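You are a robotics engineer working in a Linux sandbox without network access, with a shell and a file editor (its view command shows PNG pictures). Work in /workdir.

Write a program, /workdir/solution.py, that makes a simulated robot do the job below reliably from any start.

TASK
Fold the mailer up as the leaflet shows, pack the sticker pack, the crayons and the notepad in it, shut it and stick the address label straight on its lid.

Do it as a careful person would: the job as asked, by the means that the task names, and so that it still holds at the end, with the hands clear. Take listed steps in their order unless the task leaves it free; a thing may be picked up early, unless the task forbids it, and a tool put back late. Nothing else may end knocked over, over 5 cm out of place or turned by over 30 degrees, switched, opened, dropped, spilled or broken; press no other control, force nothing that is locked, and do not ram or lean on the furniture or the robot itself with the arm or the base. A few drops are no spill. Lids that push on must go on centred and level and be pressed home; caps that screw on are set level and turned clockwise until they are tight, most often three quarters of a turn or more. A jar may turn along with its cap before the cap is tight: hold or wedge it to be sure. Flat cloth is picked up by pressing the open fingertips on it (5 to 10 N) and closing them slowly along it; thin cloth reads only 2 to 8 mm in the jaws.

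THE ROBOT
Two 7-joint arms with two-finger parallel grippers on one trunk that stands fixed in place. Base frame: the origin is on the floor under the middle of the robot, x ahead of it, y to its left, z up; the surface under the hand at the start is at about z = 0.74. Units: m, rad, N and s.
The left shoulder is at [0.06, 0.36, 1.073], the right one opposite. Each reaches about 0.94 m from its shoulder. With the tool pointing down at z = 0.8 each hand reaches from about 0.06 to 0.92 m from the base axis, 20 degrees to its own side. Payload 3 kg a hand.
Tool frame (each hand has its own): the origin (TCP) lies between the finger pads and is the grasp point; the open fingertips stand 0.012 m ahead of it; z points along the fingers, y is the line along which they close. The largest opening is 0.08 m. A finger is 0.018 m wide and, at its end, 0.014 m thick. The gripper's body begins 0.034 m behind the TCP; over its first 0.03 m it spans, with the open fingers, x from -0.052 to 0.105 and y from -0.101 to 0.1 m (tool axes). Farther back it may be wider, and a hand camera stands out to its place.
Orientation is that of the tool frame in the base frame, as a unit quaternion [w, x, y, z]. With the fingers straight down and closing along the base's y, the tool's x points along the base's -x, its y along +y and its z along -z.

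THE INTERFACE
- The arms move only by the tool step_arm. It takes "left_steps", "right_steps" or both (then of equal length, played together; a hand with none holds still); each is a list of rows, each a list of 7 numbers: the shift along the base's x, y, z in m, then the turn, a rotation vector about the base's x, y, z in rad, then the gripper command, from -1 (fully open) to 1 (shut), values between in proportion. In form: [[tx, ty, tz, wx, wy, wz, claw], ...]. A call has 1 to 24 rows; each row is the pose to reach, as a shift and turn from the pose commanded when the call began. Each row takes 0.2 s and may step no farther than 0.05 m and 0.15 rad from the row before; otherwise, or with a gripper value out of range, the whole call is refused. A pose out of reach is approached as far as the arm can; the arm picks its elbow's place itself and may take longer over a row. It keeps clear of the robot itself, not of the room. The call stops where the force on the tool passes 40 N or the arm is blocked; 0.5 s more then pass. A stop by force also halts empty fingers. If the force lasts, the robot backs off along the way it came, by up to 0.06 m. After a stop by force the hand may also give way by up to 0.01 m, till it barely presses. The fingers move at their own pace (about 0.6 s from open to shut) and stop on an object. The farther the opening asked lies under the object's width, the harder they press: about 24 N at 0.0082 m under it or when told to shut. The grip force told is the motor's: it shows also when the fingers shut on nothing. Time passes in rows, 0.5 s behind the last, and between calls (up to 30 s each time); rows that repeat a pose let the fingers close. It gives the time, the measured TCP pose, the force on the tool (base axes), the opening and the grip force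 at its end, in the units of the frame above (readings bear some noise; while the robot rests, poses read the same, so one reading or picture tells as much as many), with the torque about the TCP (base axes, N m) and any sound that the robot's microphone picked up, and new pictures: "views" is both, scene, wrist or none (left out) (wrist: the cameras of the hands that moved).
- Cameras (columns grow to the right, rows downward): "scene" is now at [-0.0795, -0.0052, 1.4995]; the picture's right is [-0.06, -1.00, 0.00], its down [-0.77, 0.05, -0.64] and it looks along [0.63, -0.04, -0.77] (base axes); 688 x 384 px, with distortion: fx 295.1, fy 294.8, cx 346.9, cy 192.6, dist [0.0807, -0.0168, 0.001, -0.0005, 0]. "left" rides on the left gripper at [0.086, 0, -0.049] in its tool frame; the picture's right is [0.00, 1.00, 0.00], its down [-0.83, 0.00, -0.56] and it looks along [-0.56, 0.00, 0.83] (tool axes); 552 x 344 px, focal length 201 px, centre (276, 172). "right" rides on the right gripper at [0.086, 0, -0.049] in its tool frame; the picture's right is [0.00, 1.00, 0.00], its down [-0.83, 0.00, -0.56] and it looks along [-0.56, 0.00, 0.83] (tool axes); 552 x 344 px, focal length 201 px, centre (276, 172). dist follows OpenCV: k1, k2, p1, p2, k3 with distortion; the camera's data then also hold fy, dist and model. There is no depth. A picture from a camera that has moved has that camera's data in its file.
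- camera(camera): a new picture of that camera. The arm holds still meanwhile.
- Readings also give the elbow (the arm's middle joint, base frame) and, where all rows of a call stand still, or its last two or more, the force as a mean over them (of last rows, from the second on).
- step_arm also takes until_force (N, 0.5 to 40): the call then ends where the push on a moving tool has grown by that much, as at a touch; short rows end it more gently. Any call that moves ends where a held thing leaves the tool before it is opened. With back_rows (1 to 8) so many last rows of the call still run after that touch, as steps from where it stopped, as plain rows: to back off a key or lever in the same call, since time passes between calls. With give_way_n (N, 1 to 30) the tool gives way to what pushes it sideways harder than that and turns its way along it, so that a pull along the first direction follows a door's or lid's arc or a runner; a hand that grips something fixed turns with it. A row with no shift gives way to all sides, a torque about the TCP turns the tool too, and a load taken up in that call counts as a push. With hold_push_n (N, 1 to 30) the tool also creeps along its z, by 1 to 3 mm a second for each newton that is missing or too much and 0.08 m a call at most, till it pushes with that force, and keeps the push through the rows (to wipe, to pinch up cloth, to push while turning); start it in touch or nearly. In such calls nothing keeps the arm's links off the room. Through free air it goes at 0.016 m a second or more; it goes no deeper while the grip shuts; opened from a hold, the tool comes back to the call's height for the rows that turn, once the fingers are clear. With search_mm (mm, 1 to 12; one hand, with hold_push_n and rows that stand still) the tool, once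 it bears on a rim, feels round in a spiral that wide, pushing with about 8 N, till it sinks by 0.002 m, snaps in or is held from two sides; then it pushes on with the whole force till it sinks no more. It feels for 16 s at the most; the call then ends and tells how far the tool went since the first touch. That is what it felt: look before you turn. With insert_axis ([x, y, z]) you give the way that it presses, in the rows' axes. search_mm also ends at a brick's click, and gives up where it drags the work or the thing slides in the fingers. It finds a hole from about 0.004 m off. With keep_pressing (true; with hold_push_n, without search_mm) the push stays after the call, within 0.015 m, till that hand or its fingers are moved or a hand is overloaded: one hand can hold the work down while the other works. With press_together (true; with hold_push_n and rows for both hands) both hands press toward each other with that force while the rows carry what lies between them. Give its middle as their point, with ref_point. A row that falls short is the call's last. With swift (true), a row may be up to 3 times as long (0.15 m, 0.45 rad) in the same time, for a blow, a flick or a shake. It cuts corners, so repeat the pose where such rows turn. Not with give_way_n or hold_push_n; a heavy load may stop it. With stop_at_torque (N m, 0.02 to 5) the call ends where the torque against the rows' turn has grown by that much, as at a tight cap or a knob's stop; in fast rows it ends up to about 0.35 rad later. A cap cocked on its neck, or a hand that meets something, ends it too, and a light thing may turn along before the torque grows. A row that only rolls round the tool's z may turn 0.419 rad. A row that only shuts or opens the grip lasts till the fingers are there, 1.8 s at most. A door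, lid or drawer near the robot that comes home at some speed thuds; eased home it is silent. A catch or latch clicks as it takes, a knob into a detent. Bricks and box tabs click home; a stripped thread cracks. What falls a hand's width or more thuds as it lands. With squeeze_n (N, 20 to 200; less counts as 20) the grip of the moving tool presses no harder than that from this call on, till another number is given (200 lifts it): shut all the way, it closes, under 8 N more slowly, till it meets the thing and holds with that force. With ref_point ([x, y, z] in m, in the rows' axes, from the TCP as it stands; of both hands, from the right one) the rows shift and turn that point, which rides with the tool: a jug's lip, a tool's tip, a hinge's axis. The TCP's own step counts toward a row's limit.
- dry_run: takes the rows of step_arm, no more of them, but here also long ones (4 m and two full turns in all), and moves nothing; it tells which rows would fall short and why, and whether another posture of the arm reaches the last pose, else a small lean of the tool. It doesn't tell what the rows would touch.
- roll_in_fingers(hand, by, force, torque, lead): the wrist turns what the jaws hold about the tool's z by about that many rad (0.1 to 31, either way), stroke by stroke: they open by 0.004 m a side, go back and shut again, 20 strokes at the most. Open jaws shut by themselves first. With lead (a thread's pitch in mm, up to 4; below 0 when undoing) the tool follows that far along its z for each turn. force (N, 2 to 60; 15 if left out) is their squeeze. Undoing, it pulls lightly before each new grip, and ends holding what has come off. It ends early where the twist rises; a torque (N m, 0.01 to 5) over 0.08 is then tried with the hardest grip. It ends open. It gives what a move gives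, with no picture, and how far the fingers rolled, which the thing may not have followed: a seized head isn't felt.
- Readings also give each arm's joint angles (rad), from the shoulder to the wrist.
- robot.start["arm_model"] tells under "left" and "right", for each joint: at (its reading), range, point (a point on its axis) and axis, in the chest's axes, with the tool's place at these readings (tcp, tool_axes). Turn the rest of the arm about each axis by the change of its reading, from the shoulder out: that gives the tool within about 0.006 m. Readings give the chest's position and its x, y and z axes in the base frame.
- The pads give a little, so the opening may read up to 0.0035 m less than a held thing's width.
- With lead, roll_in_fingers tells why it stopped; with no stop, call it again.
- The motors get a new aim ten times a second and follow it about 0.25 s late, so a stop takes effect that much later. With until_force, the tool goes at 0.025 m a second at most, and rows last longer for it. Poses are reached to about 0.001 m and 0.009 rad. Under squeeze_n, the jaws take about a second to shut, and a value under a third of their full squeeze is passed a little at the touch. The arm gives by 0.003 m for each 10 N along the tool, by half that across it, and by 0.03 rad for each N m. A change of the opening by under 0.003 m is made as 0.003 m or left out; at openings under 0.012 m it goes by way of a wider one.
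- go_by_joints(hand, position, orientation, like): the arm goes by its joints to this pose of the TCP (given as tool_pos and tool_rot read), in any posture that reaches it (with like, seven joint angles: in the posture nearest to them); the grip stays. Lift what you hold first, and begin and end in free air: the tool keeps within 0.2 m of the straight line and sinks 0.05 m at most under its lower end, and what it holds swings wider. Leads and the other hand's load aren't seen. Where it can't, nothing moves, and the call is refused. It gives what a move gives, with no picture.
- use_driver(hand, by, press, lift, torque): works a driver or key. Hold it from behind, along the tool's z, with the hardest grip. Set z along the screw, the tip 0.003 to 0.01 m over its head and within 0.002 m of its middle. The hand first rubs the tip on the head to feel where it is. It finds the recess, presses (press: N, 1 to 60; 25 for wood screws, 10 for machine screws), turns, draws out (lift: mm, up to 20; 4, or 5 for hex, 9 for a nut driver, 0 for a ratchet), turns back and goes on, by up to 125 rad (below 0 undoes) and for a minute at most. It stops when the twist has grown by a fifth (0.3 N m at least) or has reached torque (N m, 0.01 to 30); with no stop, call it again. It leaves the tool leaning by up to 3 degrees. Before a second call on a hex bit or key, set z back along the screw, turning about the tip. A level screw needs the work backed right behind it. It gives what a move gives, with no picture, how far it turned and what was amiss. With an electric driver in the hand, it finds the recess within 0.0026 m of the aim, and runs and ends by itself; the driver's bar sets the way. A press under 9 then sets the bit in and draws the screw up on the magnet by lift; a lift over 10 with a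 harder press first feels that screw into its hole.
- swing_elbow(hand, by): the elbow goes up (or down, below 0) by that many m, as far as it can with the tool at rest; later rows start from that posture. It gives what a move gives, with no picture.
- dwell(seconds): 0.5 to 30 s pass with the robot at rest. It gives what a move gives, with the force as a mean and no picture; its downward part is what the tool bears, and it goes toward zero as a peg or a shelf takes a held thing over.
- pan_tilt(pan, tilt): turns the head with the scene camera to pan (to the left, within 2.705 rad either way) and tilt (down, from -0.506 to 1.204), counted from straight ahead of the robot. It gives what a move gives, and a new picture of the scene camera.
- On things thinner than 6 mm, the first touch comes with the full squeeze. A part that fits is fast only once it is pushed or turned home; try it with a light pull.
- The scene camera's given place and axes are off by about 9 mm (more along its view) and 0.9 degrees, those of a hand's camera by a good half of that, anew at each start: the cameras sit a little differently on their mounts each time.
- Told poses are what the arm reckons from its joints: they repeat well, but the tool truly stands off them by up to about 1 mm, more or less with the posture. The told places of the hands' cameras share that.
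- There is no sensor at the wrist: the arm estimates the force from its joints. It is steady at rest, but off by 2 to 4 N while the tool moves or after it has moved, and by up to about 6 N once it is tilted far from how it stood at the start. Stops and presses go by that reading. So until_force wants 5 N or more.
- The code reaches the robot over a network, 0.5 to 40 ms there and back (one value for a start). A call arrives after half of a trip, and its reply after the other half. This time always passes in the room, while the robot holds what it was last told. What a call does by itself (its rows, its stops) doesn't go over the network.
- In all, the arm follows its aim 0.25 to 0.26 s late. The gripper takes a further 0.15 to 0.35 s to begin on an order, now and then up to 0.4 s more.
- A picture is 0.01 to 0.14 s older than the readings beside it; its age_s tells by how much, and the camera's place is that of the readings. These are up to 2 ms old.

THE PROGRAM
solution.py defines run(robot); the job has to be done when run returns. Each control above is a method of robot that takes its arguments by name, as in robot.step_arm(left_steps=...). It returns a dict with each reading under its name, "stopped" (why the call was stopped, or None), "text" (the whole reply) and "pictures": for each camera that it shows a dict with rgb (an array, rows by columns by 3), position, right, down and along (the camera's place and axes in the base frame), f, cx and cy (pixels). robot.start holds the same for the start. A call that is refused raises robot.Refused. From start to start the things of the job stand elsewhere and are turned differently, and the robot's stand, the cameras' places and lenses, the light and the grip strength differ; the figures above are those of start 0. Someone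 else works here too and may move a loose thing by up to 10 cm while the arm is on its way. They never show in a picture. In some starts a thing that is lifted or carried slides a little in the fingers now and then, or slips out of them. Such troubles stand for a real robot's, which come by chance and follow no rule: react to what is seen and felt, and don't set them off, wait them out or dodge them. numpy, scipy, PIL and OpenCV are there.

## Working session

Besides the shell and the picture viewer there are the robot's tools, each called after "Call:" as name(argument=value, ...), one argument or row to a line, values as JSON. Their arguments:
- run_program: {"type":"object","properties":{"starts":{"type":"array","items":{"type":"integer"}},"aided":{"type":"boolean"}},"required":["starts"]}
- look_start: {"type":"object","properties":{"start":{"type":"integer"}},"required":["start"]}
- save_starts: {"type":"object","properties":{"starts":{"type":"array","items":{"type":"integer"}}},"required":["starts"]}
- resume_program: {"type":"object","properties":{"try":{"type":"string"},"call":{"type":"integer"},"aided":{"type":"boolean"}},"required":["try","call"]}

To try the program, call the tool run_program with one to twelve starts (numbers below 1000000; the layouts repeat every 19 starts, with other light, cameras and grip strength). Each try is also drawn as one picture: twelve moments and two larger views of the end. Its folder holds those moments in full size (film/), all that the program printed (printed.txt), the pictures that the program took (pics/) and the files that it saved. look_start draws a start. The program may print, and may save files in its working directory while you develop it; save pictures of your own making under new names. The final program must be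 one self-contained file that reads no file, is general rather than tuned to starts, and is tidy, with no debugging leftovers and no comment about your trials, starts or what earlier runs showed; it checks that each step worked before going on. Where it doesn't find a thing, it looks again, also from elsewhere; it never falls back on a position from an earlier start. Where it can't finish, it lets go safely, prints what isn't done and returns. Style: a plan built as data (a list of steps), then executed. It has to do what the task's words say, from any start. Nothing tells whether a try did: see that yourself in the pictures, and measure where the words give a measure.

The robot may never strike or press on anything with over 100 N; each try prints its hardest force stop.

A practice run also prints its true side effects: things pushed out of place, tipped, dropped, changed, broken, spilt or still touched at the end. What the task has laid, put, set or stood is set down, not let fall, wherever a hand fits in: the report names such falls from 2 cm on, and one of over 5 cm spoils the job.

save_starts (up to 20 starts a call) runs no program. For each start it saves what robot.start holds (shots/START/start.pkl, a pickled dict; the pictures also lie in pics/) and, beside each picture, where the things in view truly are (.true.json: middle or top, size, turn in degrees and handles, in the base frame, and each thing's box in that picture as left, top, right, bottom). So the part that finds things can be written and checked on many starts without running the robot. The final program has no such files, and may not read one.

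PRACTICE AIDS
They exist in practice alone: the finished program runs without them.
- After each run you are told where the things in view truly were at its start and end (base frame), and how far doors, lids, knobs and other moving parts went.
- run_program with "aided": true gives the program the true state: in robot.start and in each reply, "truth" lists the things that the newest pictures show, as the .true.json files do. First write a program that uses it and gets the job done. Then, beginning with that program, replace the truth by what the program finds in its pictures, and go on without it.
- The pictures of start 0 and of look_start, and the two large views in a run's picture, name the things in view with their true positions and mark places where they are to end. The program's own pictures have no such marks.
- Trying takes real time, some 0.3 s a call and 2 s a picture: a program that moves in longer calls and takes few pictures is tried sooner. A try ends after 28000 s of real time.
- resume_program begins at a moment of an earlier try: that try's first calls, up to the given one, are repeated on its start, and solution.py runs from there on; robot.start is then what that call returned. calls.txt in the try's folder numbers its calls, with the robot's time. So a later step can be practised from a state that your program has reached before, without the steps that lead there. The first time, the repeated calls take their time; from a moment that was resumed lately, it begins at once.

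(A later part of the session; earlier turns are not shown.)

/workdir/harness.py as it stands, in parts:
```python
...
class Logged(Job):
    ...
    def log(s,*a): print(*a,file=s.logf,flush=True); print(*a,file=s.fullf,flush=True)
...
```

Call:
run_program(
  starts=[0,11,4,5],
  aided=true,
)

```text
start 0: the program ran to its end; ended at 154 s after 112 calls; force stops 0; side effects: none; picture: runs/053_start0/film.png
truly, at the start (base frame, m): mailer middle [0.471, -0.109, 0.741], turned -103.0 degrees; sticker pack middle [0.639, 0.254, 0.752], turned -17.0 degrees; mailer inside top [0.475, -0.11, 0.743], turned -103.0 degrees; crayons middle [0.662, 0.329, 0.753], turned -15.0 degrees; notepad middle [0.616, 0.176, 0.752], turned -18.0 degrees; address label middle [0.531, -0.439, 0.815], turned -89.0 degrees; order tray middle [0.64, 0.255, 0.745], turned -17.0 degrees; mailer left inner wall middle [0.516, 0.078, 0.741], turned to 0.0 degrees (shut 90.0, open 0.0); mailer right wall top middle [0.434, -0.264, 0.741], turned to 0.0 degrees (shut 90.0, open 0.0); mailer right outer wall middle [0.441, -0.233, 0.741], turned to -0.0 degrees (shut 90.0, open 0.0); mailer right back ear middle [0.527, -0.247, 0.741], turned to 0.0 degrees (shut 90.0, open 0.0); mailer right inner wall middle [0.426, -0.295, 0.741], turned to 0.0 degrees (shut 90.0, open 0.0); mailer left wall top middle [0.508, 0.047, 0.741], turned to 0.0 degrees (shut 90.0, open 0.0); mailer right front ear middle [0.358, -0.206, 0.741], turned to -0.0 degrees (shut 90.0, open 0.0); mailer right lid wing middle [0.616, -0.255, 0.741], turned to 0.0 degrees (shut 90.0, open 0.0); label feeder middle [0.572, -0.438, 0.777], turned -89.0 degrees
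truly, at the end (base frame, m): mailer middle [0.39, -0.07, 0.762], turned -92.0 degrees; sticker pack middle [0.639, 0.254, 0.752], turned -17.0 degrees; mailer inside top [0.395, -0.07, 0.762], turned -92.0 degrees; crayons middle [0.662, 0.329, 0.753], turned -15.0 degrees; notepad middle [0.616, 0.176, 0.752], turned -18.0 degrees; address label middle [0.531, -0.439, 0.815], turned -89.0 degrees; mailer left front ear middle [0.344, 0.053, 0.809], turned to -1.2 degrees (shut 90.0, open 0.0); mailer left inner wall middle [0.397, 0.122, 0.762], turned to -0.0 degrees (shut 90.0, open 0.0); mailer left wall top middle [0.396, 0.09, 0.762], turned to 0.5 degrees (shut 90.0, open 0.0); mailer left outer wall middle [0.395, 0.058, 0.762], turned to 0.0 degrees (shut 90.0, open 0.0); mailer left back ear middle [0.478, 0.048, 0.742], turned to 0.0 degrees (shut 90.0, open 0.0); mailer front wall middle [0.34, -0.068, 0.81], turned to 80.7 degrees (shut 90.0, open 0.0); mailer left lid wing middle [0.566, 0.033, 0.742], turned to 0.0 degrees (shut 90.0, open 0.0); label feeder middle [0.572, -0.438, 0.777], turned -89.0 degrees; mailer right inner wall middle [0.384, -0.261, 0.762], turned to -0.0 degrees (shut 90.0, open 0.0); mailer back wall middle [0.475, -0.073, 0.742], turned to 19.5 degrees (shut 90.0, open 0.0)
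truly, parts that move: mailer left inner wall turns from 90 (shut) to 0 (open) degrees: 0 at the start, 0 to 0 on the way, -0 at the end; mailer right wall top turns from 90 (shut) to 0 (open) degrees: 0 at the start, 0 to 0 on the way, -0 at the end; mailer right outer wall turns from 90 (shut) to 0 (open) degrees: -0 at the start, -0 to 0.1 on the way, 0.1 at the end; mailer right back ear turns from 90 (shut) to 0 (open) degrees: 0 at the start, 0 to 0 on the way, 0 at the end; mailer right inner wall turns from 90 (shut) to 0 (open) degrees: 0 at the start, 0 to 0 on the way, -0 at the end; mailer left wall top turns from 90 (shut) to 0 (open) degrees: 0 at the start, 0 to 0.5 on the way, 0.5 at the end; mailer right front ear turns from 90 (shut) to 0 (open) degrees: -0 at the start, -2.8 to 0.1 on the way, -1.2 at the end; mailer right lid wing turns from 90 (shut) to 0 (open) degrees: 0 at the start, 0 to 0 on the way, 0 at the end
fold up the back wall: the mailer is no longer where it was
fold up the back wall: the mailer is no longer where it was

start 11: the program crashed; ended at 471 s after 310 calls; force stops 1, the hardest at 42 N; side effects: mailer front is still touched; picture: runs/053_start11/film.png
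truly, at the start (base frame, m): mailer middle [0.506, -0.071, 0.741], turned -89.0 degrees; sticker pack middle [0.72, 0.276, 0.752], turned -53.0 degrees; mailer inside top [0.51, -0.071, 0.743], turned -89.0 degrees; crayons middle [0.784, 0.323, 0.753], turned -52.0 degrees; notepad middle [0.656, 0.227, 0.752], turned -55.0 degrees; address label middle [0.579, -0.403, 0.815], turned -104.0 degrees; mailer right back ear middle [0.595, -0.191, 0.741], turned to 0.0 degrees (shut 90.0, open 0.0); mailer right lid wing middle [0.683, -0.177, 0.741], turned to 0.0 degrees (shut 90.0, open 0.0); mailer right outer wall middle [0.508, -0.199, 0.741], turned to -0.0 degrees (shut 90.0, open 0.0); mailer back wall middle [0.594, -0.07, 0.741], turned to -0.0 degrees (shut 90.0, open 0.0); mailer right wall top middle [0.509, -0.231, 0.741], turned to 0.0 degrees (shut 90.0, open 0.0); mailer lid middle [0.68, -0.068, 0.741], turned to -0.0 degrees (shut 90.0, open 0.0); mailer right inner wall middle [0.509, -0.263, 0.741], turned to 0.0 degrees (shut 90.0, open 0.0); mailer tuck flap middle [0.763, -0.067, 0.741], turned to -0.0 degrees (shut 90.0, open 0.0); mailer right front ear middle [0.421, -0.194, 0.741], turned to -0.0 degrees (shut 90.0, open 0.0); label feeder middle [0.619, -0.412, 0.777], turned -104.0 degrees
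truly, at the end (base frame, m): mailer middle [0.474, 0.002, 0.742], turned -90.0 degrees; sticker pack middle [0.72, 0.276, 0.752], turned -53.0 degrees; mailer inside top [0.478, 0.002, 0.743], turned -90.0 degrees; crayons middle [0.784, 0.323, 0.753], turned -52.0 degrees; address label middle [0.579, -0.403, 0.815], turned -104.0 degrees; mailer left inner wall middle [0.475, 0.093, 0.772], turned to 96.5 degrees (shut 90.0, open 0.0); mailer left wall top middle [0.475, 0.097, 0.8], turned to 82.8 degrees (shut 90.0, open 0.0); mailer left outer wall middle [0.475, 0.1, 0.771], turned to 89.6 degrees (shut 90.0, open 0.0); mailer front wall middle [0.415, 0.002, 0.77], turned to 90.1 degrees (shut 90.0, open 0.0); mailer left lid wing middle [0.529, 0.11, 0.858], turned to 0.0 degrees (shut 90.0, open 0.0); mailer back wall middle [0.534, 0.002, 0.771], turned to 88.1 degrees (shut 90.0, open 0.0); mailer lid middle [0.529, 0.002, 0.857], turned to 8.2 degrees (shut 90.0, open 0.0); mailer right front ear middle [0.44, -0.096, 0.769], turned to 83.0 degrees (shut 90.0, open 0.0); mailer right back ear middle [0.507, -0.094, 0.77], turned to 88.0 degrees (shut 90.0, open 0.0); mailer tuck flap middle [0.519, 0.002, 0.939], turned to 0.4 degrees (shut 90.0, open 0.0); mailer right outer wall middle [0.473, -0.126, 0.742], turned to 0.3 degrees (shut 90.0, open 0.0)
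truly, parts that move: mailer right back ear turns from 90 (shut) to 0 (open) degrees: 0 at the start, -0.9 to 159 on the way, 88 at the end; mailer right lid wing turns from 90 (shut) to 0 (open) degrees: 0 at the start, -9.3 to 0.1 on the way, -1 at the end; mailer right outer wall turns from 90 (shut) to 0 (open) degrees: -0 at the start, -0 to 0.3 on the way, 0.3 at the end; mailer back wall turns from 90 (shut) to 0 (open) degrees: -0 at the start, -1.6 to 141.8 on the way, 88.1 at the end; mailer right wall top turns from 90 (shut) to 0 (open) degrees: 0 at the start, 0 to 0 on the way, -0 at the end; mailer lid turns from 90 (shut) to 0 (open) degrees: -0 at the start, -0.9 to 26.7 on the way, 8.2 at the end; mailer right inner wall turns from 90 (shut) to 0 (open) degrees: 0 at the start, 0 to 0 on the way, -0 at the end; mailer tuck flap turns from 90 (shut) to 0 (open) degrees: -0 at the start, -0 to 0.9 on the way, 0.4 at the end
fold in the right ears: the right back ear stands at only 60 degrees
roll the left side over the ears: a move was stopped: stopped in row 8 (left hand): the force on the tool passed its limit at 42 N (the readings are from after the stop); the commanded pose is now the measured one
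Traceback (most recent call last):
  File "solution.py", line 1523, in run
    practise(robot,state=STATE,watch={13:('scene',),14:('scene',),15:('scene',)})
    ~~~~~~~~^^^^^^^^^^^^^^^^^^^^^^^^^^^^^^^^^^^^^^^^^^^^^^^^^^^^^^^^^^^^^^^^^^^^^
  File "solution.py", line 1516, in practise
    try: undone=execute(job,[marked(k,p) for k,p in enumerate(plan or PLAN)][first:last+1])
                ~~~~~~~^^^^^^^^^^^^^^^^^^^^^^^^^^^^^^^^^^^^^^^^^^^^^^^^^^^^^^^^^^^^^^^^^^^^
  File "solution.py", line 1379, in execute
    step.action(job)
    ~~~~~~~~~~~^^^^^
  File "solution.py", line 1508, in action
    guard(step.action,j)
    ~~~~~^^^^^^^^^^^^^^^
  File "solution.py", line 1510, in guard
    try: f(j)
         ~^^^
  File "solution.py", line 1349, in <lambda>
    return lambda job: getattr(job, method.__name__)(*arguments)
                       ~~~~~~~~~~~~~~~~~~~~~~~~~~~~~^^^^^^^^^^^^
  File "solution.py", line 1091, in fold_side
    self.carry(self.work_place(SIDE_ROOM + HOLD_ROOM * first, hand, BOX + (FLAPS if first else SIDE_ROOM)[:1]))
                                           ~~~~~~~~~~^~~~~~~
TypeError: can't multiply sequence by non-int of type 'numpy.bool'

start 4: the program ran to its end; ended at 504 s after 355 calls; force stops 8, the hardest at 51 N; side effects: mailer front is still touched; mailer left side is still touched; mailer left roll is still touched; picture: runs/053_start4/film.png
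truly, at the start (base frame, m): mailer middle [0.489, -0.088, 0.741], turned -140.0 degrees; sticker pack middle [0.639, 0.291, 0.752], turned -155.0 degrees; mailer inside top [0.491, -0.091, 0.743], turned -140.0 degrees; crayons middle [0.672, 0.22, 0.753], turned -153.0 degrees; notepad middle [0.605, 0.365, 0.752], turned -157.0 degrees; address label middle [0.511, -0.448, 0.815], turned -80.0 degrees; order tray middle [0.639, 0.29, 0.745], turned -155.0 degrees; mailer right lid wing middle [0.518, -0.293, 0.741], turned to 0.0 degrees (shut 90.0, open 0.0); mailer right back ear middle [0.451, -0.232, 0.741], turned to 0.0 degrees (shut 90.0, open 0.0); mailer back wall middle [0.545, -0.156, 0.741], turned to -0.0 degrees (shut 90.0, open 0.0); mailer lid middle [0.6, -0.222, 0.741], turned to -0.0 degrees (shut 90.0, open 0.0); mailer tuck flap middle [0.653, -0.286, 0.741], turned to -0.0 degrees (shut 90.0, open 0.0); mailer right outer wall middle [0.391, -0.17, 0.741], turned to -0.0 degrees (shut 90.0, open 0.0); label feeder middle [0.552, -0.44, 0.777], turned -80.0 degrees; mailer right wall top middle [0.366, -0.19, 0.741], turned to 0.0 degrees (shut 90.0, open 0.0); mailer left lid wing middle [0.684, -0.154, 0.741], turned to 0.0 degrees (shut 90.0, open 0.0)
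truly, at the end (base frame, m): mailer middle [0.477, -0.004, 0.742], turned -91.0 degrees; sticker pack middle [0.639, 0.291, 0.752], turned -155.0 degrees; mailer inside top [0.481, -0.004, 0.743], turned -91.0 degrees; crayons middle [0.672, 0.22, 0.753], turned -153.0 degrees; notepad middle [0.605, 0.365, 0.752], turned -157.0 degrees; address label middle [0.511, -0.448, 0.815], turned -80.0 degrees; mailer left inner wall middle [0.478, 0.091, 0.805], turned to 61.9 degrees (shut 90.0, open 0.0); mailer left wall top middle [0.479, 0.12, 0.796], turned to 44.0 degrees (shut 90.0, open 0.0); mailer right front ear middle [0.442, -0.104, 0.769], turned to 77.9 degrees (shut 90.0, open 0.0); mailer left outer wall middle [0.478, 0.108, 0.767], turned to 62.7 degrees (shut 90.0, open 0.0); mailer left front ear middle [0.445, 0.092, 0.769], turned to 87.7 degrees (shut 90.0, open 0.0); mailer front wall middle [0.418, -0.003, 0.77], turned to 90.1 degrees (shut 90.0, open 0.0); mailer left lid wing middle [0.541, 0.104, 0.858], turned to -0.9 degrees (shut 90.0, open 0.0); mailer right outer wall middle [0.476, -0.131, 0.742], turned to 0.5 degrees (shut 90.0, open 0.0); mailer right back ear middle [0.511, -0.101, 0.772], turned to 86.9 degrees (shut 90.0, open 0.0); mailer back wall middle [0.539, -0.005, 0.771], turned to 84.8 degrees (shut 90.0, open 0.0)
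truly, parts that move: mailer right lid wing turns from 90 (shut) to 0 (open) degrees: 0 at the start, -10.6 to 0 on the way, -1.2 at the end; mailer right back ear turns from 90 (shut) to 0 (open) degrees: 0 at the start, -1.1 to 161.4 on the way, 86.9 at the end; mailer back wall turns from 90 (shut) to 0 (open) degrees: -0 at the start, -1.8 to 141.5 on the way, 84.8 at the end; mailer lid turns from 90 (shut) to 0 (open) degrees: -0 at the start, -1.1 to 26.7 on the way, 10.4 at the end; mailer tuck flap turns from 90 (shut) to 0 (open) degrees: -0 at the start, -0 to 1 on the way, 0.6 at the end; mailer right outer wall turns from 90 (shut) to 0 (open) degrees: -0 at the start, -0.1 to 0.8 on the way, 0.5 at the end; mailer right wall top turns from 90 (shut) to 0 (open) degrees: 0 at the start, 0 to 0 on the way, -0 at the end; mailer left lid wing turns from 90 (shut) to 0 (open) degrees: 0 at the start, -0.9 to 3.2 on the way, -0.9 at the end
roll the left side over the ears: a move was stopped: stopped in row 8 (left hand): the force on the tool passed its limit at 44 N (the readings are from after the stop); the commanded pose is now the measured one
roll the left side over the ears: a move was stopped: stopped in row 4 (left hand): the force on the tool passed its limit at 51 N (the readings are from after the stop); the commanded pose is now the measured one

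start 5: the program ran to its end; ended at 417 s after 261 calls; force stops 2, the hardest at 46 N; side effects: mailer front is still touched; mailer left side is still touched; mailer left roll is still touched; picture: runs/053_start5/film.png
truly, at the start (base frame, m): mailer middle [0.436, -0.17, 0.741], turned -72.0 degrees; sticker pack middle [0.489, 0.199, 0.752], turned -135.0 degrees; mailer inside top [0.44, -0.168, 0.743], turned -72.0 degrees; crayons middle [0.544, 0.143, 0.753], turned -134.0 degrees; notepad middle [0.432, 0.257, 0.752], turned -137.0 degrees; address label middle [0.475, -0.448, 0.815], turned -114.0 degrees; mailer right outer wall middle [0.476, -0.291, 0.741], turned to -0.0 degrees (shut 90.0, open 0.0); mailer right wall top middle [0.487, -0.321, 0.741], turned to 0.0 degrees (shut 90.0, open 0.0); mailer right front ear middle [0.392, -0.312, 0.741], turned to -0.0 degrees (shut 90.0, open 0.0); mailer right inner wall middle [0.497, -0.351, 0.741], turned to 0.0 degrees (shut 90.0, open 0.0); mailer right back ear middle [0.557, -0.257, 0.741], turned to 0.0 degrees (shut 90.0, open 0.0); order tray middle [0.489, 0.199, 0.745], turned -135.0 degrees; mailer front wall middle [0.353, -0.197, 0.741], turned to 0.0 degrees (shut 90.0, open 0.0); label feeder middle [0.513, -0.465, 0.777], turned -114.0 degrees; mailer back wall middle [0.52, -0.142, 0.741], turned to -0.0 degrees (shut 90.0, open 0.0); mailer left lid wing middle [0.568, -0.011, 0.741], turned to 0.0 degrees (shut 90.0, open 0.0)
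truly, at the end (base frame, m): mailer middle [0.435, -0.093, 0.741], turned -70.0 degrees; sticker pack middle [0.489, 0.199, 0.752], turned -135.0 degrees; mailer inside top [0.439, -0.092, 0.743], turned -70.0 degrees; crayons middle [0.544, 0.143, 0.753], turned -134.0 degrees; notepad middle [0.432, 0.257, 0.752], turned -137.0 degrees; address label middle [0.475, -0.448, 0.815], turned -114.0 degrees; mailer left inner wall middle [0.402, -0.004, 0.805], turned to 61.6 degrees (shut 90.0, open 0.0); mailer left wall top middle [0.392, 0.023, 0.796], turned to 45.5 degrees (shut 90.0, open 0.0); mailer left outer wall middle [0.397, 0.012, 0.767], turned to 62.7 degrees (shut 90.0, open 0.0); mailer right front ear middle [0.438, -0.199, 0.769], turned to 77.8 degrees (shut 90.0, open 0.0); mailer left front ear middle [0.371, -0.014, 0.769], turned to 87.6 degrees (shut 90.0, open 0.0); mailer left back ear middle [0.435, 0.009, 0.771], turned to 88.2 degrees (shut 90.0, open 0.0); mailer front wall middle [0.379, -0.113, 0.77], turned to 89.8 degrees (shut 90.0, open 0.0); mailer left lid wing middle [0.456, 0.03, 0.858], turned to -0.2 degrees (shut 90.0, open 0.0); mailer right outer wall middle [0.479, -0.213, 0.742], turned to 0.2 degrees (shut 90.0, open 0.0); mailer right back ear middle [0.502, -0.172, 0.771], turned to 85.1 degrees (shut 90.0, open 0.0)
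truly, parts that move: mailer right outer wall turns from 90 (shut) to 0 (open) degrees: -0 at the start, -0 to 0.5 on the way, 0.2 at the end; mailer right wall top turns from 90 (shut) to 0 (open) degrees: 0 at the start, 0 to 0 on the way, -0 at the end; mailer right front ear turns from 90 (shut) to 0 (open) degrees: -0 at the start, -2.9 to 148.8 on the way, 77.8 at the end; mailer right inner wall turns from 90 (shut) to 0 (open) degrees: 0 at the start, 0 to 0 on the way, -0 at the end; mailer right back ear turns from 90 (shut) to 0 (open) degrees: 0 at the start, -1 to 161.9 on the way, 85.1 at the end; mailer front wall turns from 90 (shut) to 0 (open) degrees: 0 at the start, -5.4 to 135.9 on the way, 89.8 at the end; mailer back wall turns from 90 (shut) to 0 (open) degrees: -0 at the start, -2.3 to 141.9 on the way, 85 at the end; mailer left lid wing turns from 90 (shut) to 0 (open) degrees: 0 at the start, -0.2 to 0.1 on the way, -0.2 at the end
roll the left side over the ears: a move was stopped: stopped in row 8 (left hand): the force on the tool passed its limit at 43 N (the readings are from after the stop); the commanded pose is now the measured one
roll the left side over the ears: a move was stopped: stopped in row 4 (left hand): the force on the tool passed its limit at 46 N (the readings are from after the stop); the commanded pose is now the measured one
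```

```bash
cd /workdir; cat > lg.sh <<'EOF'
#!/bin/bash
# lg.sh run [fromstep] : summary logs of all starts of a run
for d in /workdir/runs/$1*; do echo "#### $(basename $d)"; sed -n "/^== ${2:-0} /,\$p" $d/log.txt | grep -v '^  File\|^    \|^Trace' | sed 's/ (the readin.*//; s/the force on the tool passed its limit/force/; s/a move was stopped: //; s/The microphone picked up//' | cut -c1-${3:-200}; done
EOF
chmod +x lg.sh; ./lg.sh 053
```

```text
#### 053_start0
== 0 find the things on the table (call 0, t=0)
  label err [ 2.  -1.5  0. ] y-0.3
== 1 lift the lid off the table (call 15, t=15)
  #31 t=36 at 0.389,-0.071,4 [0.07, 0.99]  || M[-1,-1,2 y-0.3 t0] bw~-1
  #47 t=54 at 0.383,-0.071,1 [0.99]  || M[-1,0,2 y-0.2 t0] bw~-1
  #70 t=86 at 0.381,-0.071,1 [0.97] BW:20 L:2 || M[0,-0,2 y-0.0 t0] bw~21
== 2 fold up the front wall (call 70, t=86)
  #93 t=139 at 0.387,-0.070,-2 [0.91] FW:72 BW:19 L:1 B:19 || M[0,3,22 y-0.1 t20] bw~1
== 3 fold up the back wall (call 93, t=139)
  TROUBLE the mailer is no longer where it was
  #106 t=149 at 0.387,-0.069,-2 [0.92] BW:19 L:1 B:19 || M[0,3,22 y-0.1 t20] bw~1
== 3 fold up the back wall (call 106, t=149, AGAIN)
  TROUBLE the mailer is no longer where it was
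END call 112 t=154 ['fold up the back wall']
#### 053_start11
== 0 find the things on the table (call 0, t=0)
  label err [ 1.3 -1.7  0. ] y-0.9
== 1 lift the lid off the table (call 15, t=14)
  #29 t=30 at 0.437,-0.052,2 [0.17, 0.98]  || M[1,1,2 y-0.1 t0] bw~1
  #45 t=48 at 0.431,-0.051,0 [0.98]  || M[0,1,2 y-0.4 t0] bw~1
  #68 t=80 at 0.430,-0.050,0 [0.97] BW:20 L:2 || M[0,1,2 y-0.3 t0] bw~21
== 2 fold up the front wall (call 68, t=80)
  #93 t=134 at 0.436,-0.048,-2 [0.97] FW:84 BW:19 L:1 B:19 || M[0,4,22 y0.4 t20] bw~1
== 3 fold up the back wall (call 93, t=134)
  #121 t=197 at 0.434,-0.050,-5 [0.87] BW:86 L:10 || M[0,0,2 y0.6 t0] bw~86
== 4 fold in the right ears (call 121, t=197)
  #135 t=213 at 0.471,0.001,0 [0.98] BW:81 L:9 || M[-0,2,2 y-0.3 t0] BW=80 FW=90 L=10
  #155 t=250 at 0.473,0.001,0 [0.96] RBE:60 RFE:66 BW:65 L:8 || M[-0,1,2 y-0.3 t0] BW=65 FW=90 L=9 RBE=66 RFE=80
  TROUBLE the right back ear stands at only 60 degrees
  #163 t=259 at 0.474,0.002,-0 [0.78] BW:66 L:8 || M[1,-0,1 y0.0 t0] RFE=80
== 4 fold in the right ears (call 163, t=259, AGAIN)
  #176 t=271 at 0.473,0.002,0 [0.96] BW:69 L:7 || M[-0,2,2 y-0.3 t0] BW=68 FW=90 L=9 RBE=66 RFE=80
  #196 t=307 at 0.473,0.002,0 [0.97] RBE:90 RFE:78 BW:67 L:7 || M[-0,2,2 y-0.3 t0] BW=66 FW=90 L=9 RBE=88 RFE=83
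== 5 fold in the left ears (call 196, t=307)
  #203 t=317 at 0.475,0.003,-0 [0.77] BW:68 L:7 || M[1,-0,1 y0.1 t0] RFE=83
  #215 t=327 at 0.474,0.002,-0 [0.94] BW:69 L:8 || M[1,2,1 y0.3 t0] BW=69 FW=90 L=8 RBE=88 RFE=83
  #235 t=363 at 0.475,0.002,-0 [0.94] LBE:84 LFE:78 BW:76 L:6 || M[1,2,2 y0.5 t0] BW=75 FW=90 LBE=85 LFE=79 L=8 RBE=88 RFE=83
== 6 roll the left side over the ears (call 235, t=363)
  #239 t=365 at 0.476,0.002,-1 [0.95] BW:76 L:6 || M[2,1,2 y-0.2 t0] BW=75 FW=90 LBE=85 LFE=79 L=8 RBE=88 RFE=83
258 t=405 roller:1127 l -94,-5,21 F 0,-2,5 o9.2 | r 65,-57,38 F -2,0,0 o2.7 stopped in row 8 (left hand): force at 42 N
  TROUBLE stopped in row 8 (left hand): force at 42 N
  #269 t=419 at 0.475,0.002,-1 [0.89] LOW:102 BW:87 L:9 || M[1,2,1 y-0.1 t0] bw~89 LFE=90 LIWn=97 LOW=90 LWT=82 RBE=88 RFE=83
== 6 roll the left side over the ears (call 269, t=419, AGAIN)
  #281 t=430 at 0.474,0.003,-1 [0.84] BW:89 L:7 || M[2,1,1 y0.0 t0] BW=88 FW=90 LIWn=97 LOW=90 LWT=82 L=8 RBE=88 RFE=83
287 t=446 roller:1127 l -94,-6,20 F -3,-10,35 o9.2 | r 68,-57,39 F -2,-1,16 o2.7  
  #294 t=453 at 0.475,0.002,-1 [0.93] LOW:90 LIWn:102 BW:87 L:10 || M[0,1,2 y0.6 t0] BW=88 FW=90 LIWn=96 LOW=90 LWT=83 L=8 RBE=88 RFE=83
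== 7 roll the right side over the ears (call 294, t=453)
  #301 t=462 at 0.474,0.002,-0 [0.95] BW:87 L:10 || M[0,2,1 y0.4 t0] bw~90 LIWn=96 LOW=90 LWT=83 RBE=88 RFE=83
TypeError: can't multiply sequence by non-int of type 'numpy.bool'

#### 053_start4
== 0 find the things on the table (call 0, t=0)
  label err [-0.2 -0.8  0. ] y-0.5
== 1 lift the lid off the table (call 15, t=14)
  #31 t=36 at 0.395,-0.067,-26 [0.11, 0.97]  || M[0,-0,2 y-0.2 t0] bw~1
41 t=47 slide:870 l -129,-2,5 F 0,1,0 o0.0 | r 62,17,5 F 1,-2,-2 o10.1 stopped in row 8 (right hand): force at 40 N
  #48 t=55 at 0.392,-0.068,-21 [0.98]  || M[0,0,2 y0.2 t0] bw~-1
58 t=67 slide:870 l -129,0,5 F 2,-1,-1 o0.0 | r 63,17,5 F 0,-1,-1 o0.0 stopped in row 6 (right hand): force at 40 N
  #65 t=75 at 0.389,-0.068,-17 [0.98]  || M[-0,0,2 y0.1 t0] bw~1
75 t=85 slide:870 l -130,7,5 F 1,-1,-0 o0.0 | r 62,16,5 F -0,-2,1 o0.0 stopped in row 5 (right hand): force at 40 N
  #82 t=92 at 0.385,-0.067,-15 [0.98]  || M[-0,0,2 y0.7 t0] bw~1
91 t=102 slide:870 l -127,-15,5 F 0,2,-0 o0.0 | r 63,22,5 F -1,-2,-0 o0.0 stopped in row 12 (right hand): force at 40 N
  #98 t=109 at 0.381,-0.069,-6 [0.98]  || M[-0,0,1 y0.3 t0] bw~-1
107 t=118 slide:870 l -131,10,6 F 1,1,-0 o0.0 | r 62,18,5 F -1,-1,-0 o0.0 stopped in row 6 (right hand): force at 40 N
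  #114 t=126 at 0.380,-0.070,-4 [0.99]  || M[0,0,1 y0.1 t0] bw~-1
123 t=136 slide:870 l -130,15,5 F -1,-1,1 o0.0 | r 61,16,5 F -2,-1,-0 o10.1 stopped in row 5 (right hand): force at 40 N
  #130 t=143 at 0.379,-0.070,-3 [0.99]  || M[-1,-0,2 y0.3 t0] bw~-1
  #146 t=159 at 0.380,-0.069,-0 [0.97]  || M[1,0,2 y0.3 t0] bw~1
  #169 t=190 at 0.378,-0.071,-1 [0.97] BW:19 L:3 || M[-1,0,2 y0.7 t0] bw~21
== 2 fold up the front wall (call 169, t=190)
  #194 t=242 at 0.385,-0.068,-3 [0.98] FW:84 BW:18 L:1 B:19 || M[0,2,22 y0.4 t20] bw~1
== 3 fold up the back wall (call 194, t=242)
  #222 t=305 at 0.375,-0.068,-4 [0.84] BW:79 L:17 || M[-1,5,1 y0.6 t0] bw~84
== 4 fold in the right ears (call 222, t=305)
  #236 t=320 at 0.473,-0.001,-0 [0.97] BW:80 L:11 || M[-1,-0,2 y0.1 t0] BW=80 FW=90 L=10
  #256 t=356 at 0.475,-0.001,-0 [0.97] RBE:84 RFE:78 BW:73 L:13 || M[-1,-1,2 y0.0 t0] BW=74 FW=90 L=10 RBE=87 RFE=78
== 5 fold in the left ears (call 256, t=356)
  #263 t=365 at 0.476,-0.001,-0 [0.77] BW:76 L:9 || M[-1,-2,1 y0.3 t0] RFE=78
  #276 t=378 at 0.454,-0.021,-1 [0.95] BW:74 L:10 || M[0,0,2 y0.6 t0] BW=74 FW=90 L=9 RBE=87 RFE=78
  #297 t=414 at 0.454,-0.021,-1 [0.96] LBE:84 LFE:78 BW:75 L:10 || M[-0,1,2 y0.5 t0] BW=75 FW=90 LBE=86 LFE=79 L=9 RBE=87 RFE=78
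== 6 roll the left side over the ears (call 297, t=414)
  #302 t=418 at 0.474,-0.001,-1 [0.97] BW:74 L:11 || M[-0,0,2 y0.6 t0] BW=75 FW=90 LBE=85 LFE=78 L=9 RBE=87 RFE=78
321 t=458 roller:1127 l -95,-5,23 F -0,-3,3 o9.0 | r 66,-57,38 F -0,1,-1 o2.9 stopped in row 8 (left hand): force at 44 N
  TROUBLE stopped in row 8 (left hand): force at 44 N
  #333 t=473 at 0.475,-0.002,-1 [0.76] LOW:102 BW:81 L:14 || M[-0,-0,1 y-0.5 t0] LFE=80 LIWn=62 LOW=50 LWT=52 RFE=78
== 6 roll the left side over the ears (call 333, t=473, AGAIN)
  #345 t=484 at 0.475,-0.002,-1 [0.7] BW:78 L:15 || M[1,-0,2 y0.3 t0] BW=81 FW=90 LFE=87 LIWn=62 L=10 RBE=87 RFE=78
355 t=504 roller:1127 l -92,-3,54 F -4,1,7 o65.9 | r 68,-56,39 F 3,-2,0 o2.9 stopped in row 4 (left hand): force at 51 N
  TROUBLE stopped in row 4 (left hand): force at 51 N
END call 355 t=504 ['roll the left side over the ears']
#### 053_start5
== 0 find the things on the table (call 0, t=0)
  label err [ 0.4 -0.6  0. ] y0.3
== 1 lift the lid off the table (call 15, t=14)
  #31 t=37 at 0.346,-0.118,3 [0.13, 0.99]  || M[1,-0,2 y-0.2 t0] bw~1
  #48 t=56 at 0.332,-0.111,0 [0.98]  || M[1,-0,2 y0.6 t0] bw~1
  #70 t=88 at 0.331,-0.112,0 [0.98] BW:20 L:2 || M[0,-1,2 y-0.0 t0] bw~21
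== 2 fold up the front wall (call 70, t=88)
  #95 t=141 at 0.336,-0.110,-3 [0.88] FW:84 BW:18 L:2 B:1 || M[1,-0,2 y-0.3 t1] bw~19
== 3 fold up the back wall (call 95, t=141)
  #125 t=207 at 0.333,-0.111,-4 [0.85] BW:83 L:12 || M[-0,-1,2 y-0.3 t0] bw~83
== 4 fold in the right ears (call 125, t=207)
  #138 t=221 at 0.401,-0.070,20 [0.96] BW:79 L:11 || M[-1,-1,2 y0.2 t0] BW=80 FW=90 L=9
  #158 t=259 at 0.402,-0.070,20 [0.98] RBE:84 RFE:78 BW:74 L:11 || M[-0,-1,2 y0.1 t0] BW=75 FW=90 L=9 RFE=78
== 5 fold in the left ears (call 158, t=259)
  #165 t=269 at 0.401,-0.069,20 [0.9] BW:75 L:10 || M[1,-1,1 y0.1 t0] bw~75 RFE=78
  #178 t=282 at 0.401,-0.100,25 [0.89] BW:74 L:10 || M[0,-1,2 y0.1 t0] BW=75 FW=90 L=9 RBE=85 RFE=78
  #201 t=323 at 0.402,-0.100,25 [0.96] LBE:90 LFE:78 BW:73 L:10 || M[0,-1,2 y0.3 t0] BW=73 FW=90 LBE=84 LFE=78 L=9 RBE=85 RFE=78
== 6 roll the left side over the ears (call 201, t=323)
  #206 t=327 at 0.431,-0.091,20 [0.96] BW:72 L:11 || M[1,-2,2 y0.0 t0] BW=73 FW=91 LBE=84 LFE=78 L=9 RBE=85 RFE=78
225 t=367 roller:1127 l -94,-5,23 F 0,1,2 o8.8 | r 66,-57,38 F -0,-1,-0 o2.7 stopped in row 8 (left hand): force at 43 N
  TROUBLE stopped in row 8 (left hand): force at 43 N
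  #238 t=383 at 0.433,-0.092,20 [0.81] LOW:66 BW:82 L:13 || M[-1,0,1 y0.0 t0] LIWn=61 LWT=52 RFE=78
== 6 roll the left side over the ears (call 238, t=383, AGAIN)
  #250 t=394 at 0.434,-0.090,20 [0.82] BW:81 L:11 || M[2,-1,2 y0.1 t0] BW=81 FW=90 LFE=87 LIWn=61 L=10 RBE=85 RFE=78
261 t=417 roller:1127 l -90,-4,54 F -3,1,8 o65.3 | r 69,-58,39 F 1,-0,3 o2.7 stopped in row 4 (left hand): force at 46 N
  TROUBLE stopped in row 4 (left hand): force at 46 N
END call 261 t=417 ['roll the left side over the ears']
```

```bash
cd /workdir && grep -c -i click runs/053*/full.txt; grep -v '^      q' runs/053_start11/full.txt | sed -n '/^== 6/,/^== 7/p' | grep -v 'retire\|take_hold' | cut -c1-125 | head -48; grep -l -i click runs/0[34]*/log.txt | tail -5
```

```text
runs/053_start0/full.txt:0
runs/053_start11/full.txt:1
runs/053_start4/full.txt:0
runs/053_start5/full.txt:0
== 6 roll the left side over the ears (call 235, t=363)
236 t=364 carry:906 l -330,-54,200 F -1,0,2 o79.9 | r 66,-58,39 F -1,0,16 o2.7  
  #239 t=365 at 0.476,0.002,-1 [0.95] BW:76 L:6 || M[2,1,2 y-0.2 t0] BW=75 FW=90 LBE=85 LFE=79 L=8 RBE=88 RFE=83
240 t=366 raise_side:1102 l -282,-50,162 F -1,1,2 o79.9 | r 66,-58,39 F -1,-1,19 o2.7  
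241 t=368 raise_side:1102 l -235,-45,125 F -3,2,1 o79.9 | r 66,-58,39 F -2,0,16 o2.7  
242 t=368 raise_side:1102 l -203,-42,101 F -3,1,1 o79.9 | r 66,-57,39 F -0,-2,16 o2.7  
243 t=370 raise_side:1103 l -203,-42,41 F -2,1,2 o79.9 | r 66,-59,78 F -2,-1,-1 o2.7  
244 t=371 swing_elbow raise_side:1103 l -203,-42,41 F -2,2,2 o79.9 | r 66,-59,78 F -2,-1,-1 o2.7  
245 t=372 raise_side:1104 l -177,-42,41 F -2,2,1 o79.9 | r 66,-59,78 F -2,-1,-1 o2.7  
246 t=374 raise_side:1105 l -167,-42,53 F -2,2,-0 o79.9 | r 66,-59,39 F -1,-0,10 o2.7  
247 t=379 raise_side:1107 l -78,-9,94 F -2,-0,2 o59.2 | r 66,-58,38 F -1,-1,10 o2.7  
248 t=381 raise_side:1108 l -133,-29,77 F -2,1,2 o78.5 | r 66,-58,38 F 1,-0,11 o2.7  
249 t=383 square_back_wall:1117 l -66,141,185 F -2,0,2 o0.0 | r 66,-58,38 F -2,-1,8 o2.7  
250 t=386 square_back_wall:1118 l -67,25,186 F -6,4,1 o0.0 | r 66,-59,38 F 1,-5,7 o2.7  
251 t=388 square_back_wall:1119 l -66,101,186 F -3,1,2 o0.0 | r 66,-58,38 F -1,0,9 o2.7  
252 t=389 square_back_wall:1120 l -176,101,186 F -1,1,2 o0.0 | r 66,-58,38 F -1,-1,9 o2.7  
253 t=391 roller:1127 l -203,48,167 F 0,1,1 o15.0 | r 66,-58,38 F 0,-1,9 o2.7  
254 t=393 roller:1127 l -226,-6,68 F -1,0,2 o29.9 | r 66,-58,38 F -1,-1,8 o2.7  
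255 t=398 roller:1127 l -98,-6,52 F -2,-1,7 o64.6 | r 68,-59,38 F 1,-4,11 o2.7  
256 t=400 roller:1127 l -94,-6,20 F 0,-1,3 o64.9 | r 68,-59,38 F -0,-3,9 o2.7  
257 t=403 roller:1127 l -94,-6,23 F 2,-1,11 o8.8 | r 65,-59,38 F -3,-1,8 o2.7  
258 t=405 roller:1127 l -94,-5,21 F 0,-2,5 o9.2 | r 65,-57,38 F -2,0,0 o2.7 stopped in row 8 (left hand): the force on the to
  TROUBLE a move was stopped: stopped in row 8 (left hand): the force on the tool passed its limit at 42 N (the readings are 
259 t=406 back_off:1326 l -94,-5,21 F -0,-1,2 o30.3 | r 65,-58,38 F -3,-1,0 o2.7  
260 t=408 back_off:1327 l -95,-6,111 F 0,-0,0 o30.3 | r 65,-57,38 F -2,-0,0 o2.7  
261 t=410 let_go:914 l -95,-6,111 F 0,0,1 o30.3 | r 65,-58,38 F -1,-1,-2 o55.8  
262 t=411 let_go:916 l -95,-6,111 F 0,0,1 o30.3 | r 100,-102,118 F -1,1,-2 o55.8  
  #269 t=419 at 0.475,0.002,-1 [0.89] LOW:102 BW:87 L:9 || M[1,2,1 y-0.1 t0] bw~89 LFE=90 LIWn=97 LOW=90 LWT=82 RBE=88 RFE=83
== 6 roll the left side over the ears (call 269, t=419, AGAIN)
272 t=425 approach:792 l -330,-55,200 F 0,1,1 o79.9 | r 66,-77,88 F -1,-1,-0 o55.8  
278 t=429 carry:906 l -330,-55,200 F 0,-1,1 o79.9 | r 66,-59,39 F -0,-5,18 o2.7  
  #281 t=430 at 0.474,0.003,-1 [0.84] BW:89 L:7 || M[2,1,1 y0.0 t0] BW=88 FW=90 LIWn=97 LOW=90 LWT=82 L=8 RBE=88 RFE=83
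282 t=431 roller:1127 l -280,-30,175 F 0,-0,1 o55.1 | r 68,-57,39 F -2,-5,17 o2.7  
283 t=433 roller:1127 l -226,-6,68 F 0,0,1 o30.3 | r 68,-57,39 F -1,-5,18 o2.7  
284 t=438 roller:1127 l -99,-6,50 F -0,-1,1 o65.3 | r 68,-57,39 F -2,-4,17 o2.7  
285 t=440 roller:1127 l -95,-6,20 F -0,-1,1 o65.3 | r 68,-57,39 F -1,-4,17 o2.7  
286 t=443 roller:1127 l -94,-6,20 F 4,-1,1 o9.2 | r 68,-57,39 F -2,-3,17 o2.7  
287 t=446 roller:1127 l -94,-6,20 F -3,-10,35 o9.2 | r 68,-57,39 F -2,-1,16 o2.7  
288 t=446 roller:1127 l -94,-6,20 F 4,-1,4 o9.2 | r 68,-57,39 F -2,-2,18 o2.7  
289 t=448 roller:1127 l -95,-6,20 F 1,-1,1 o30.3 | r 68,-57,39 F -2,-2,17 o2.7  
290 t=450 roller:1127 l -230,-6,130 F 0,-1,2 o59.8 | r 68,-57,39 F -1,-3,18 o2.7  
  #294 t=453 at 0.475,0.002,-1 [0.93] LOW:90 LIWn:102 BW:87 L:10 || M[0,1,2 y0.6 t0] BW=88 FW=90 LIWn=96 LOW=90 LWT=83 L=8 RB
== 7 roll the right side over the ears (call 294, t=453)
runs/046_start0/log.txt
runs/049_start0/log.txt
```

```bash
cd /workdir && grep -i click runs/053_start11/full.txt | cut -c100-400; grep -n -B12 -A6 -i click runs/049_start0/log.txt | cut -c1-210 | head -60; grep -n -A22 'def roller\|def roll_side' runs/049_start0/solution.py | cut -c1-170 | head -60;  grep -v '^      q' runs/053_start4/full.txt | grep roller | cut -c1-125
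```

```text
hand): the force on the tool passed its limit at 42 N (the readings heard: click, click
1-  #187 locate: [mailer [0 0 1] yaw 0 tilt 0] L=9 FW=78 BW=72 | l -430,-48,190 F -1,1,-1 o0 e43 | r 188,-1,108 F 1,0,-0 o70 e34 emax 0.45
2-  #198 up: bw~72 bw~73 [mailer [ 1 -1  1] yaw 0 tilt 0] LIW=4 LWT=4 LOW=84 FW=90 LBE=88 L=9 | l -77,-9,94 F -2,-1,-0 o60 e19 | r 80,-59,29 F 2,1,8 o3 e29 emax 0.43
3-  #200 rest: bw~72 [mailer [ 0 -2  2] yaw 1 tilt 0] LFE=85 LOW=40 FW=90 LBE=88 | l -132,-29,78 F -1,0,-3 o79 e22 | r 80,-60,29 F 2,2,7 o3 e29 emax 0.22
4-  #204 squared: bw~93 bw~93 [mailer [-2 -5  3] yaw 2 tilt 1] FW=90 L=12 | l -67,26,187 F -3,4,1 o0 e25 | r 80,-61,29 F 1,-3,6 o3 e29 emax 0.25
5-  #207 left: [mailer [ 0 -2  1] yaw 1 tilt 0] FW=90 BW=85 L=10 | l -176,102,185 F 1,-0,-0 o0 e27 | r 79,-60,28 F 2,-0,8 o3 e29 emax 0.27
6-  #212 roll: [mailer [ 1 -2  1] yaw 0 tilt 0] LOW=90 LIW=48 LWT=96 LFE=90 FW=90 BW=85 | l -94,-6,21 F -1,-0,3 o65 e16 | r 80,-60,28 F 4,-1,8 o3 e29 emax 0.28
7-  #214 clamp: [mailer [ 0 -2  1] yaw 0 tilt 0] LIW=109 LOW=90 LWT=71 LFE=90 FW=90 BW=85 | l -95,-5,23 F 1,1,8 o9 e16 | r 79,-60,28 F -0,0,4 o3 e29 emax 0.16
8:215 t=358 l -95,-4,17 F -5,-5,25 o9 e16 | r 79,-60,28 F 1,1,4 o3 e29  heard: click, click
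9-  #216 pressed: [mailer [ 0 -2  1] yaw 0 tilt 0] LOW=90 LIW=96 LWT=84 LFE=90 FW=90 BW=87 | l -95,-4,17 F -5,-5,25 o9 e16 | r 79,-60,28 F 1,1,4 o3 e29 emax 0.16
10-  #220 open: bw~87 [mailer [ 0 -3  2] yaw 1 tilt 0] LWT=84 LIW=96 LOW=90 FW=90 LFE=90 L=7 | l -95,-6,91 F -0,1,-0 o30 e19 | r 79,-60,28 F 2,0,6 o3 e29 emax 0.19
11-  #224 carried: [mailer [ 0 -3  2] yaw 1 tilt 0] FW=90 BW=88 L=7 LFE=90 | l -330,-40,190 F -1,-0,0 o0 e43 | r 80,-60,28 F 2,-0,4 o3 e25 emax 0.46
12-  #234 locate: bw~87 [mailer [ 0 -3  1] yaw 1 tilt 0] LWT=84 LOW=90 | l -330,-40,190 F 0,-1,0 o0 e36 | r 331,-40,190 F -0,0,-1 o0 e36 emax 0.43
13-  #242 held: [mailer [-3  0  2] yaw 0 tilt 0] LFE=90 LIW=95 LWT=84 LOW=90 FW=90 BW=88 L=7 | l -66,-59,38 F -2,-4,14 o3 e24 | r 330,-43,190 F -0,0,-0 o0 e36 emax 0.37
14-      243 step_arm 390.3 [ 0.2 -0.2 -0.1  2.7  0.1  0.6 -0.4] 1 y-0.36
--
27-254 t=406 l -66,-57,38 F -2,-0,12 o3 e24 | r 122,2,72 F -1,0,-0 o30 e26  the right forearm leant on something, up to 10 N
28-  #255 back ear: bw~87 [mailer [-4  3  2] yaw 1 tilt 0] LFE=90 LIW=95 LWT=84 LOW=90 FW=90 RBE=84 | l -66,-57,38 F -2,-0,12 o3 e24 | r 122,2,72 F -1,0,-0 o30 e26 emax 0.24
29-      256 step_arm 408.2 [ 0.6  0.3  0.1  2.7  0.9  0.  -0.8] 2 y-0.26
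30-      257 step_arm 412.7 [ 0.9  0.4 -0.2  2.5  0.7  0.2 -0.2] -4 y-0.21
31-  #258 ear: bw~87 [mailer [-4  3  2] yaw 0 tilt 0] RFE=151 LFE=90 LIW=95 LWT=84 LOW=90 RBE=84 FW=90 | l -66,-57,38 F -1,-1,12 o3 e24 | r 70,-24,36 F 1,1,1 o0 e21 emax 0.24
32-      259 step_arm 415.3 [ 0.8  0.2 -0.2  2.7  0.5  0.2 -0.3] -2 y-0.28
33-  #260 ears: bw~87 [mailer [-4  3  2] yaw 0 tilt 0] LFE=90 LIW=95 LWT=84 LOW=90 FW=90 RFE=79 RBE=84 | l -66,-57,38 F -2,-1,12 o3 e24 | r 142,-29,84 F 0,-0,1 o0 e28 emax 0.24
34-  #270 locate: [mailer [-4  2  1] yaw 0 tilt 0] LWT=84 LOW=90 LFE=90 RFE=79 | l -331,-31,190 F -0,-0,0 o0 e36 | r 330,-42,190 F 2,1,0 o0 e36 emax 0.37
35-  #283 up: [mailer [1 4 2] yaw 1 tilt 0] RIW=3 LFE=90 RWT=4 LIW=95 LWT=84 LOW=90 ROW=86 RFE=89 FW=89 | l -80,-58,34 F -2,-1,7 o3 e26 | r 77,-10,94 F 2,0,-0 o60 e27 emax 0.36
36-  #285 rest: bw~87 [mailer [1 2 2] yaw 0 tilt 0] LFE=90 LIW=95 LWT=84 LOW=90 RFE=85 ROW=41 FW=89 LBE=90 | l -80,-58,34 F -1,-1,6 o3 e26 | r 132,-29,78 F -2,-1,2 o79 e30 emax 0.26
37-  #290 roll: bw~87 [mailer [0 3 2] yaw 0 tilt 0] ROW=90 RIW=44 RFE=90 RWT=99 LFE=90 RBE=90 LIW=95 LWT=84 LOW=90 FW=90 | l -80,-58,34 F -3,-1,6 o3 e26 | r 94,-6,20 F 0,0,3 o65 e23 emax 0.26
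38-  #292 clamp: bw~87 [mailer [1 2 1] yaw 0 tilt 0] RIW=107 ROW=90 RFE=90 RWT=73 LFE=90 RBE=90 LIW=95 LWT=84 LOW=90 FW=90 | l -80,-58,34 F -2,-1,6 o3 e26 | r 96,-6,22 F 2,-1,5 o9 e23 emax 0.26
39:293 t=464 l -80,-58,34 F -2,0,4 o3 e26 | r 96,-5,17 F 7,-4,26 o9 e23  heard: click, click
40-  #294 pressed: bw~89 [mailer [1 2 1] yaw 0 tilt 0] ROW=90 RIW=97 RFE=90 RWT=84 LFE=90 RBE=90 LIW=95 LWT=84 LOW=90 FW=90 | l -80,-58,34 F -2,0,4 o3 e26 | r 96,-5,17 F 7,-4,26 o9 e23 emax 0.26
41-  #298 open: [mailer [1 2 2] yaw 0 tilt 0] LFE=90 RWT=83 LIW=95 LWT=84 LOW=90 RIW=96 ROW=90 RFE=90 FW=90 | l -80,-58,34 F -2,-0,5 o3 e26 | r 95,-6,90 F -0,2,-2 o30 e26 emax 0.26
42-  #310 END: bw~91 [mailer [1 2 1] yaw 0 tilt 0] LWT=84 RWT=83 LOW=90 LFE=90 ROW=90 RFE=90 LIW=95 LBE=90 RIW=96 | l -327,-33,190 F -2,-2,-0 o0 e36 | r 334,-45,190 F 1,1,0 o0 e36 emax 0.36
507:    def roller(self, hand, pad, height, gap):
508-        """The pose with the inner finger's pad at X = `pad` and its tip at that height."""
509-        axes = attitude(BEHIND, RL, OUTWARD)
510-        return self.mailer.of(hand).pose((pad, -6, height), axes, gap, (0, gap / 2, FINGERTIP))
511-
512-    def raise_side(self, hand):
513-        arms, helper = self.arms, OTHER[hand]
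514-        aside = self.side_shelf(hand, (232, 14))
515-        arms.go(hand, raised(aside, 60))
516-        arms.move({hand: [aside], helper: [self.wall_grip(helper, lift=40)]}, pace=12, rest=1)
517-        arms.go(hand, self.side_shelf(hand, (206, 14)), pace=8)
518-        arms.move({helper: [self.wall_grip(helper, lift=-3)], hand: [self.side_shelf(hand, (197, 27))]}, pace=8)
519-        arms.go(hand, *[self.side_pusher(hand, a) for a in span(12, UPTO, 8)], pace=10, rest=1)
520-        self.note("up")
521-        arms.go(hand, *[self.side_pusher(hand, a) for a in span(UPTO, 28, 8)], pace=20)
522-        self.note("rest")
523-
524-    def square_back_wall(self, hand):
525-        """Pushes the lid from behind, so that the back wall stands as upright as its crease allows."""
526-        arms = self.arms
527-        def behind(angle, out):
528-            at = (out, 59 + 195 * np.cos(np.radians(angle)), 195)
529-            return self.mailer.of(hand).pose(at, attitude(BEHIND, 42, OUTWARD), point=(9, 14, FINGERTIP))
--
537:    def roll_side(self, hand):
538-        arms = self.arms
539-        arms.go(hand, self.roller(hand, 215, 150, 30), self.roller(hand, 210, 68, 30))
540-        arms.go(hand, *[self.roller(hand, pad, height, 30 if pad > 120 else 65) for pad, height in
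541-                        ((165, 78), (125, 84), (102, 79), (84, 68), (72, 58), (62, 46), (60, 28), (62, 20))], pace=7)
542-        self.note("roll")
543-        arms.go(hand, self.roller(hand, 74, 20, 28), self.roller(hand, 84, 20, 17), self.roller(hand, 95, 20, 0), pace=2, rest=3)
544-        self.note("clamp")
545-        arms.go(hand, self.roller(hand, 95, 6, 0), pace=2, rest=2)
546-        self.note("pressed")
547-        arms.go(hand, self.roller(hand, 95, 18, 0))
548-        arms.go(hand, self.roller(hand, 80, 20, 30), rest=3)
549-        arms.go(hand, self.roller(hand, 80, 90, 30))
550-        self.note("open")
551-
552-    # -- the label
553-
554-    def label_grip(self, frame, at, gap=0.0, slope=40.0):
555-        """The pose of the right hand with its pads sloping toward the label's far end and their foremost corner at `at`."""
556-        closing = turn((1, 0, 0), -slope) @ UP
557-        axes = turn(closing, 50) @ attitude(INWARD, 90 - slope, BEHIND)
558-        return frame.pose(at, axes, gap, (-9, 0, FINGERTIP))
559-"""Practice only: logging, truth instead of vision, offline checks."""
316 t=444 roller:1127 l -202,48,167 F 0,1,-0 o15.1 | r 66,-58,38 F -2,0,5 o2.9  
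317 t=446 roller:1127 l -225,-6,68 F 1,-0,1 o30.2 | r 66,-58,38 F -3,-0,5 o2.9  
318 t=452 roller:1127 l -96,-5,52 F -1,-1,6 o65.2 | r 68,-58,38 F -0,-1,6 o2.9  
319 t=453 roller:1127 l -94,-6,21 F 1,-0,1 o65.2 | r 67,-58,38 F -1,-1,6 o2.9  
320 t=456 roller:1127 l -95,-5,23 F 0,-1,9 o9.0 | r 66,-58,38 F -2,0,4 o2.9  
321 t=458 roller:1127 l -95,-5,23 F -0,-3,3 o9.0 | r 66,-57,38 F -0,1,-1 o2.9 stopped in row 8 (left hand): the force on the 
352 t=496 roller:1127 l -202,48,167 F 0,-0,-0 o15.1 | r 67,-58,39 F -1,-4,16 o2.9  
353 t=498 roller:1127 l -225,-6,68 F 0,-1,2 o30.2 | r 67,-58,39 F -2,-5,17 o2.9  
354 t=503 roller:1127 l -95,-5,55 F 3,0,12 o65.9 | r 67,-58,39 F -0,-4,16 o2.9  
355 t=504 roller:1127 l -92,-3,54 F -4,1,7 o65.9 | r 68,-56,39 F 3,-2,0 o2.9 stopped in row 4 (left hand): the force on the t
```

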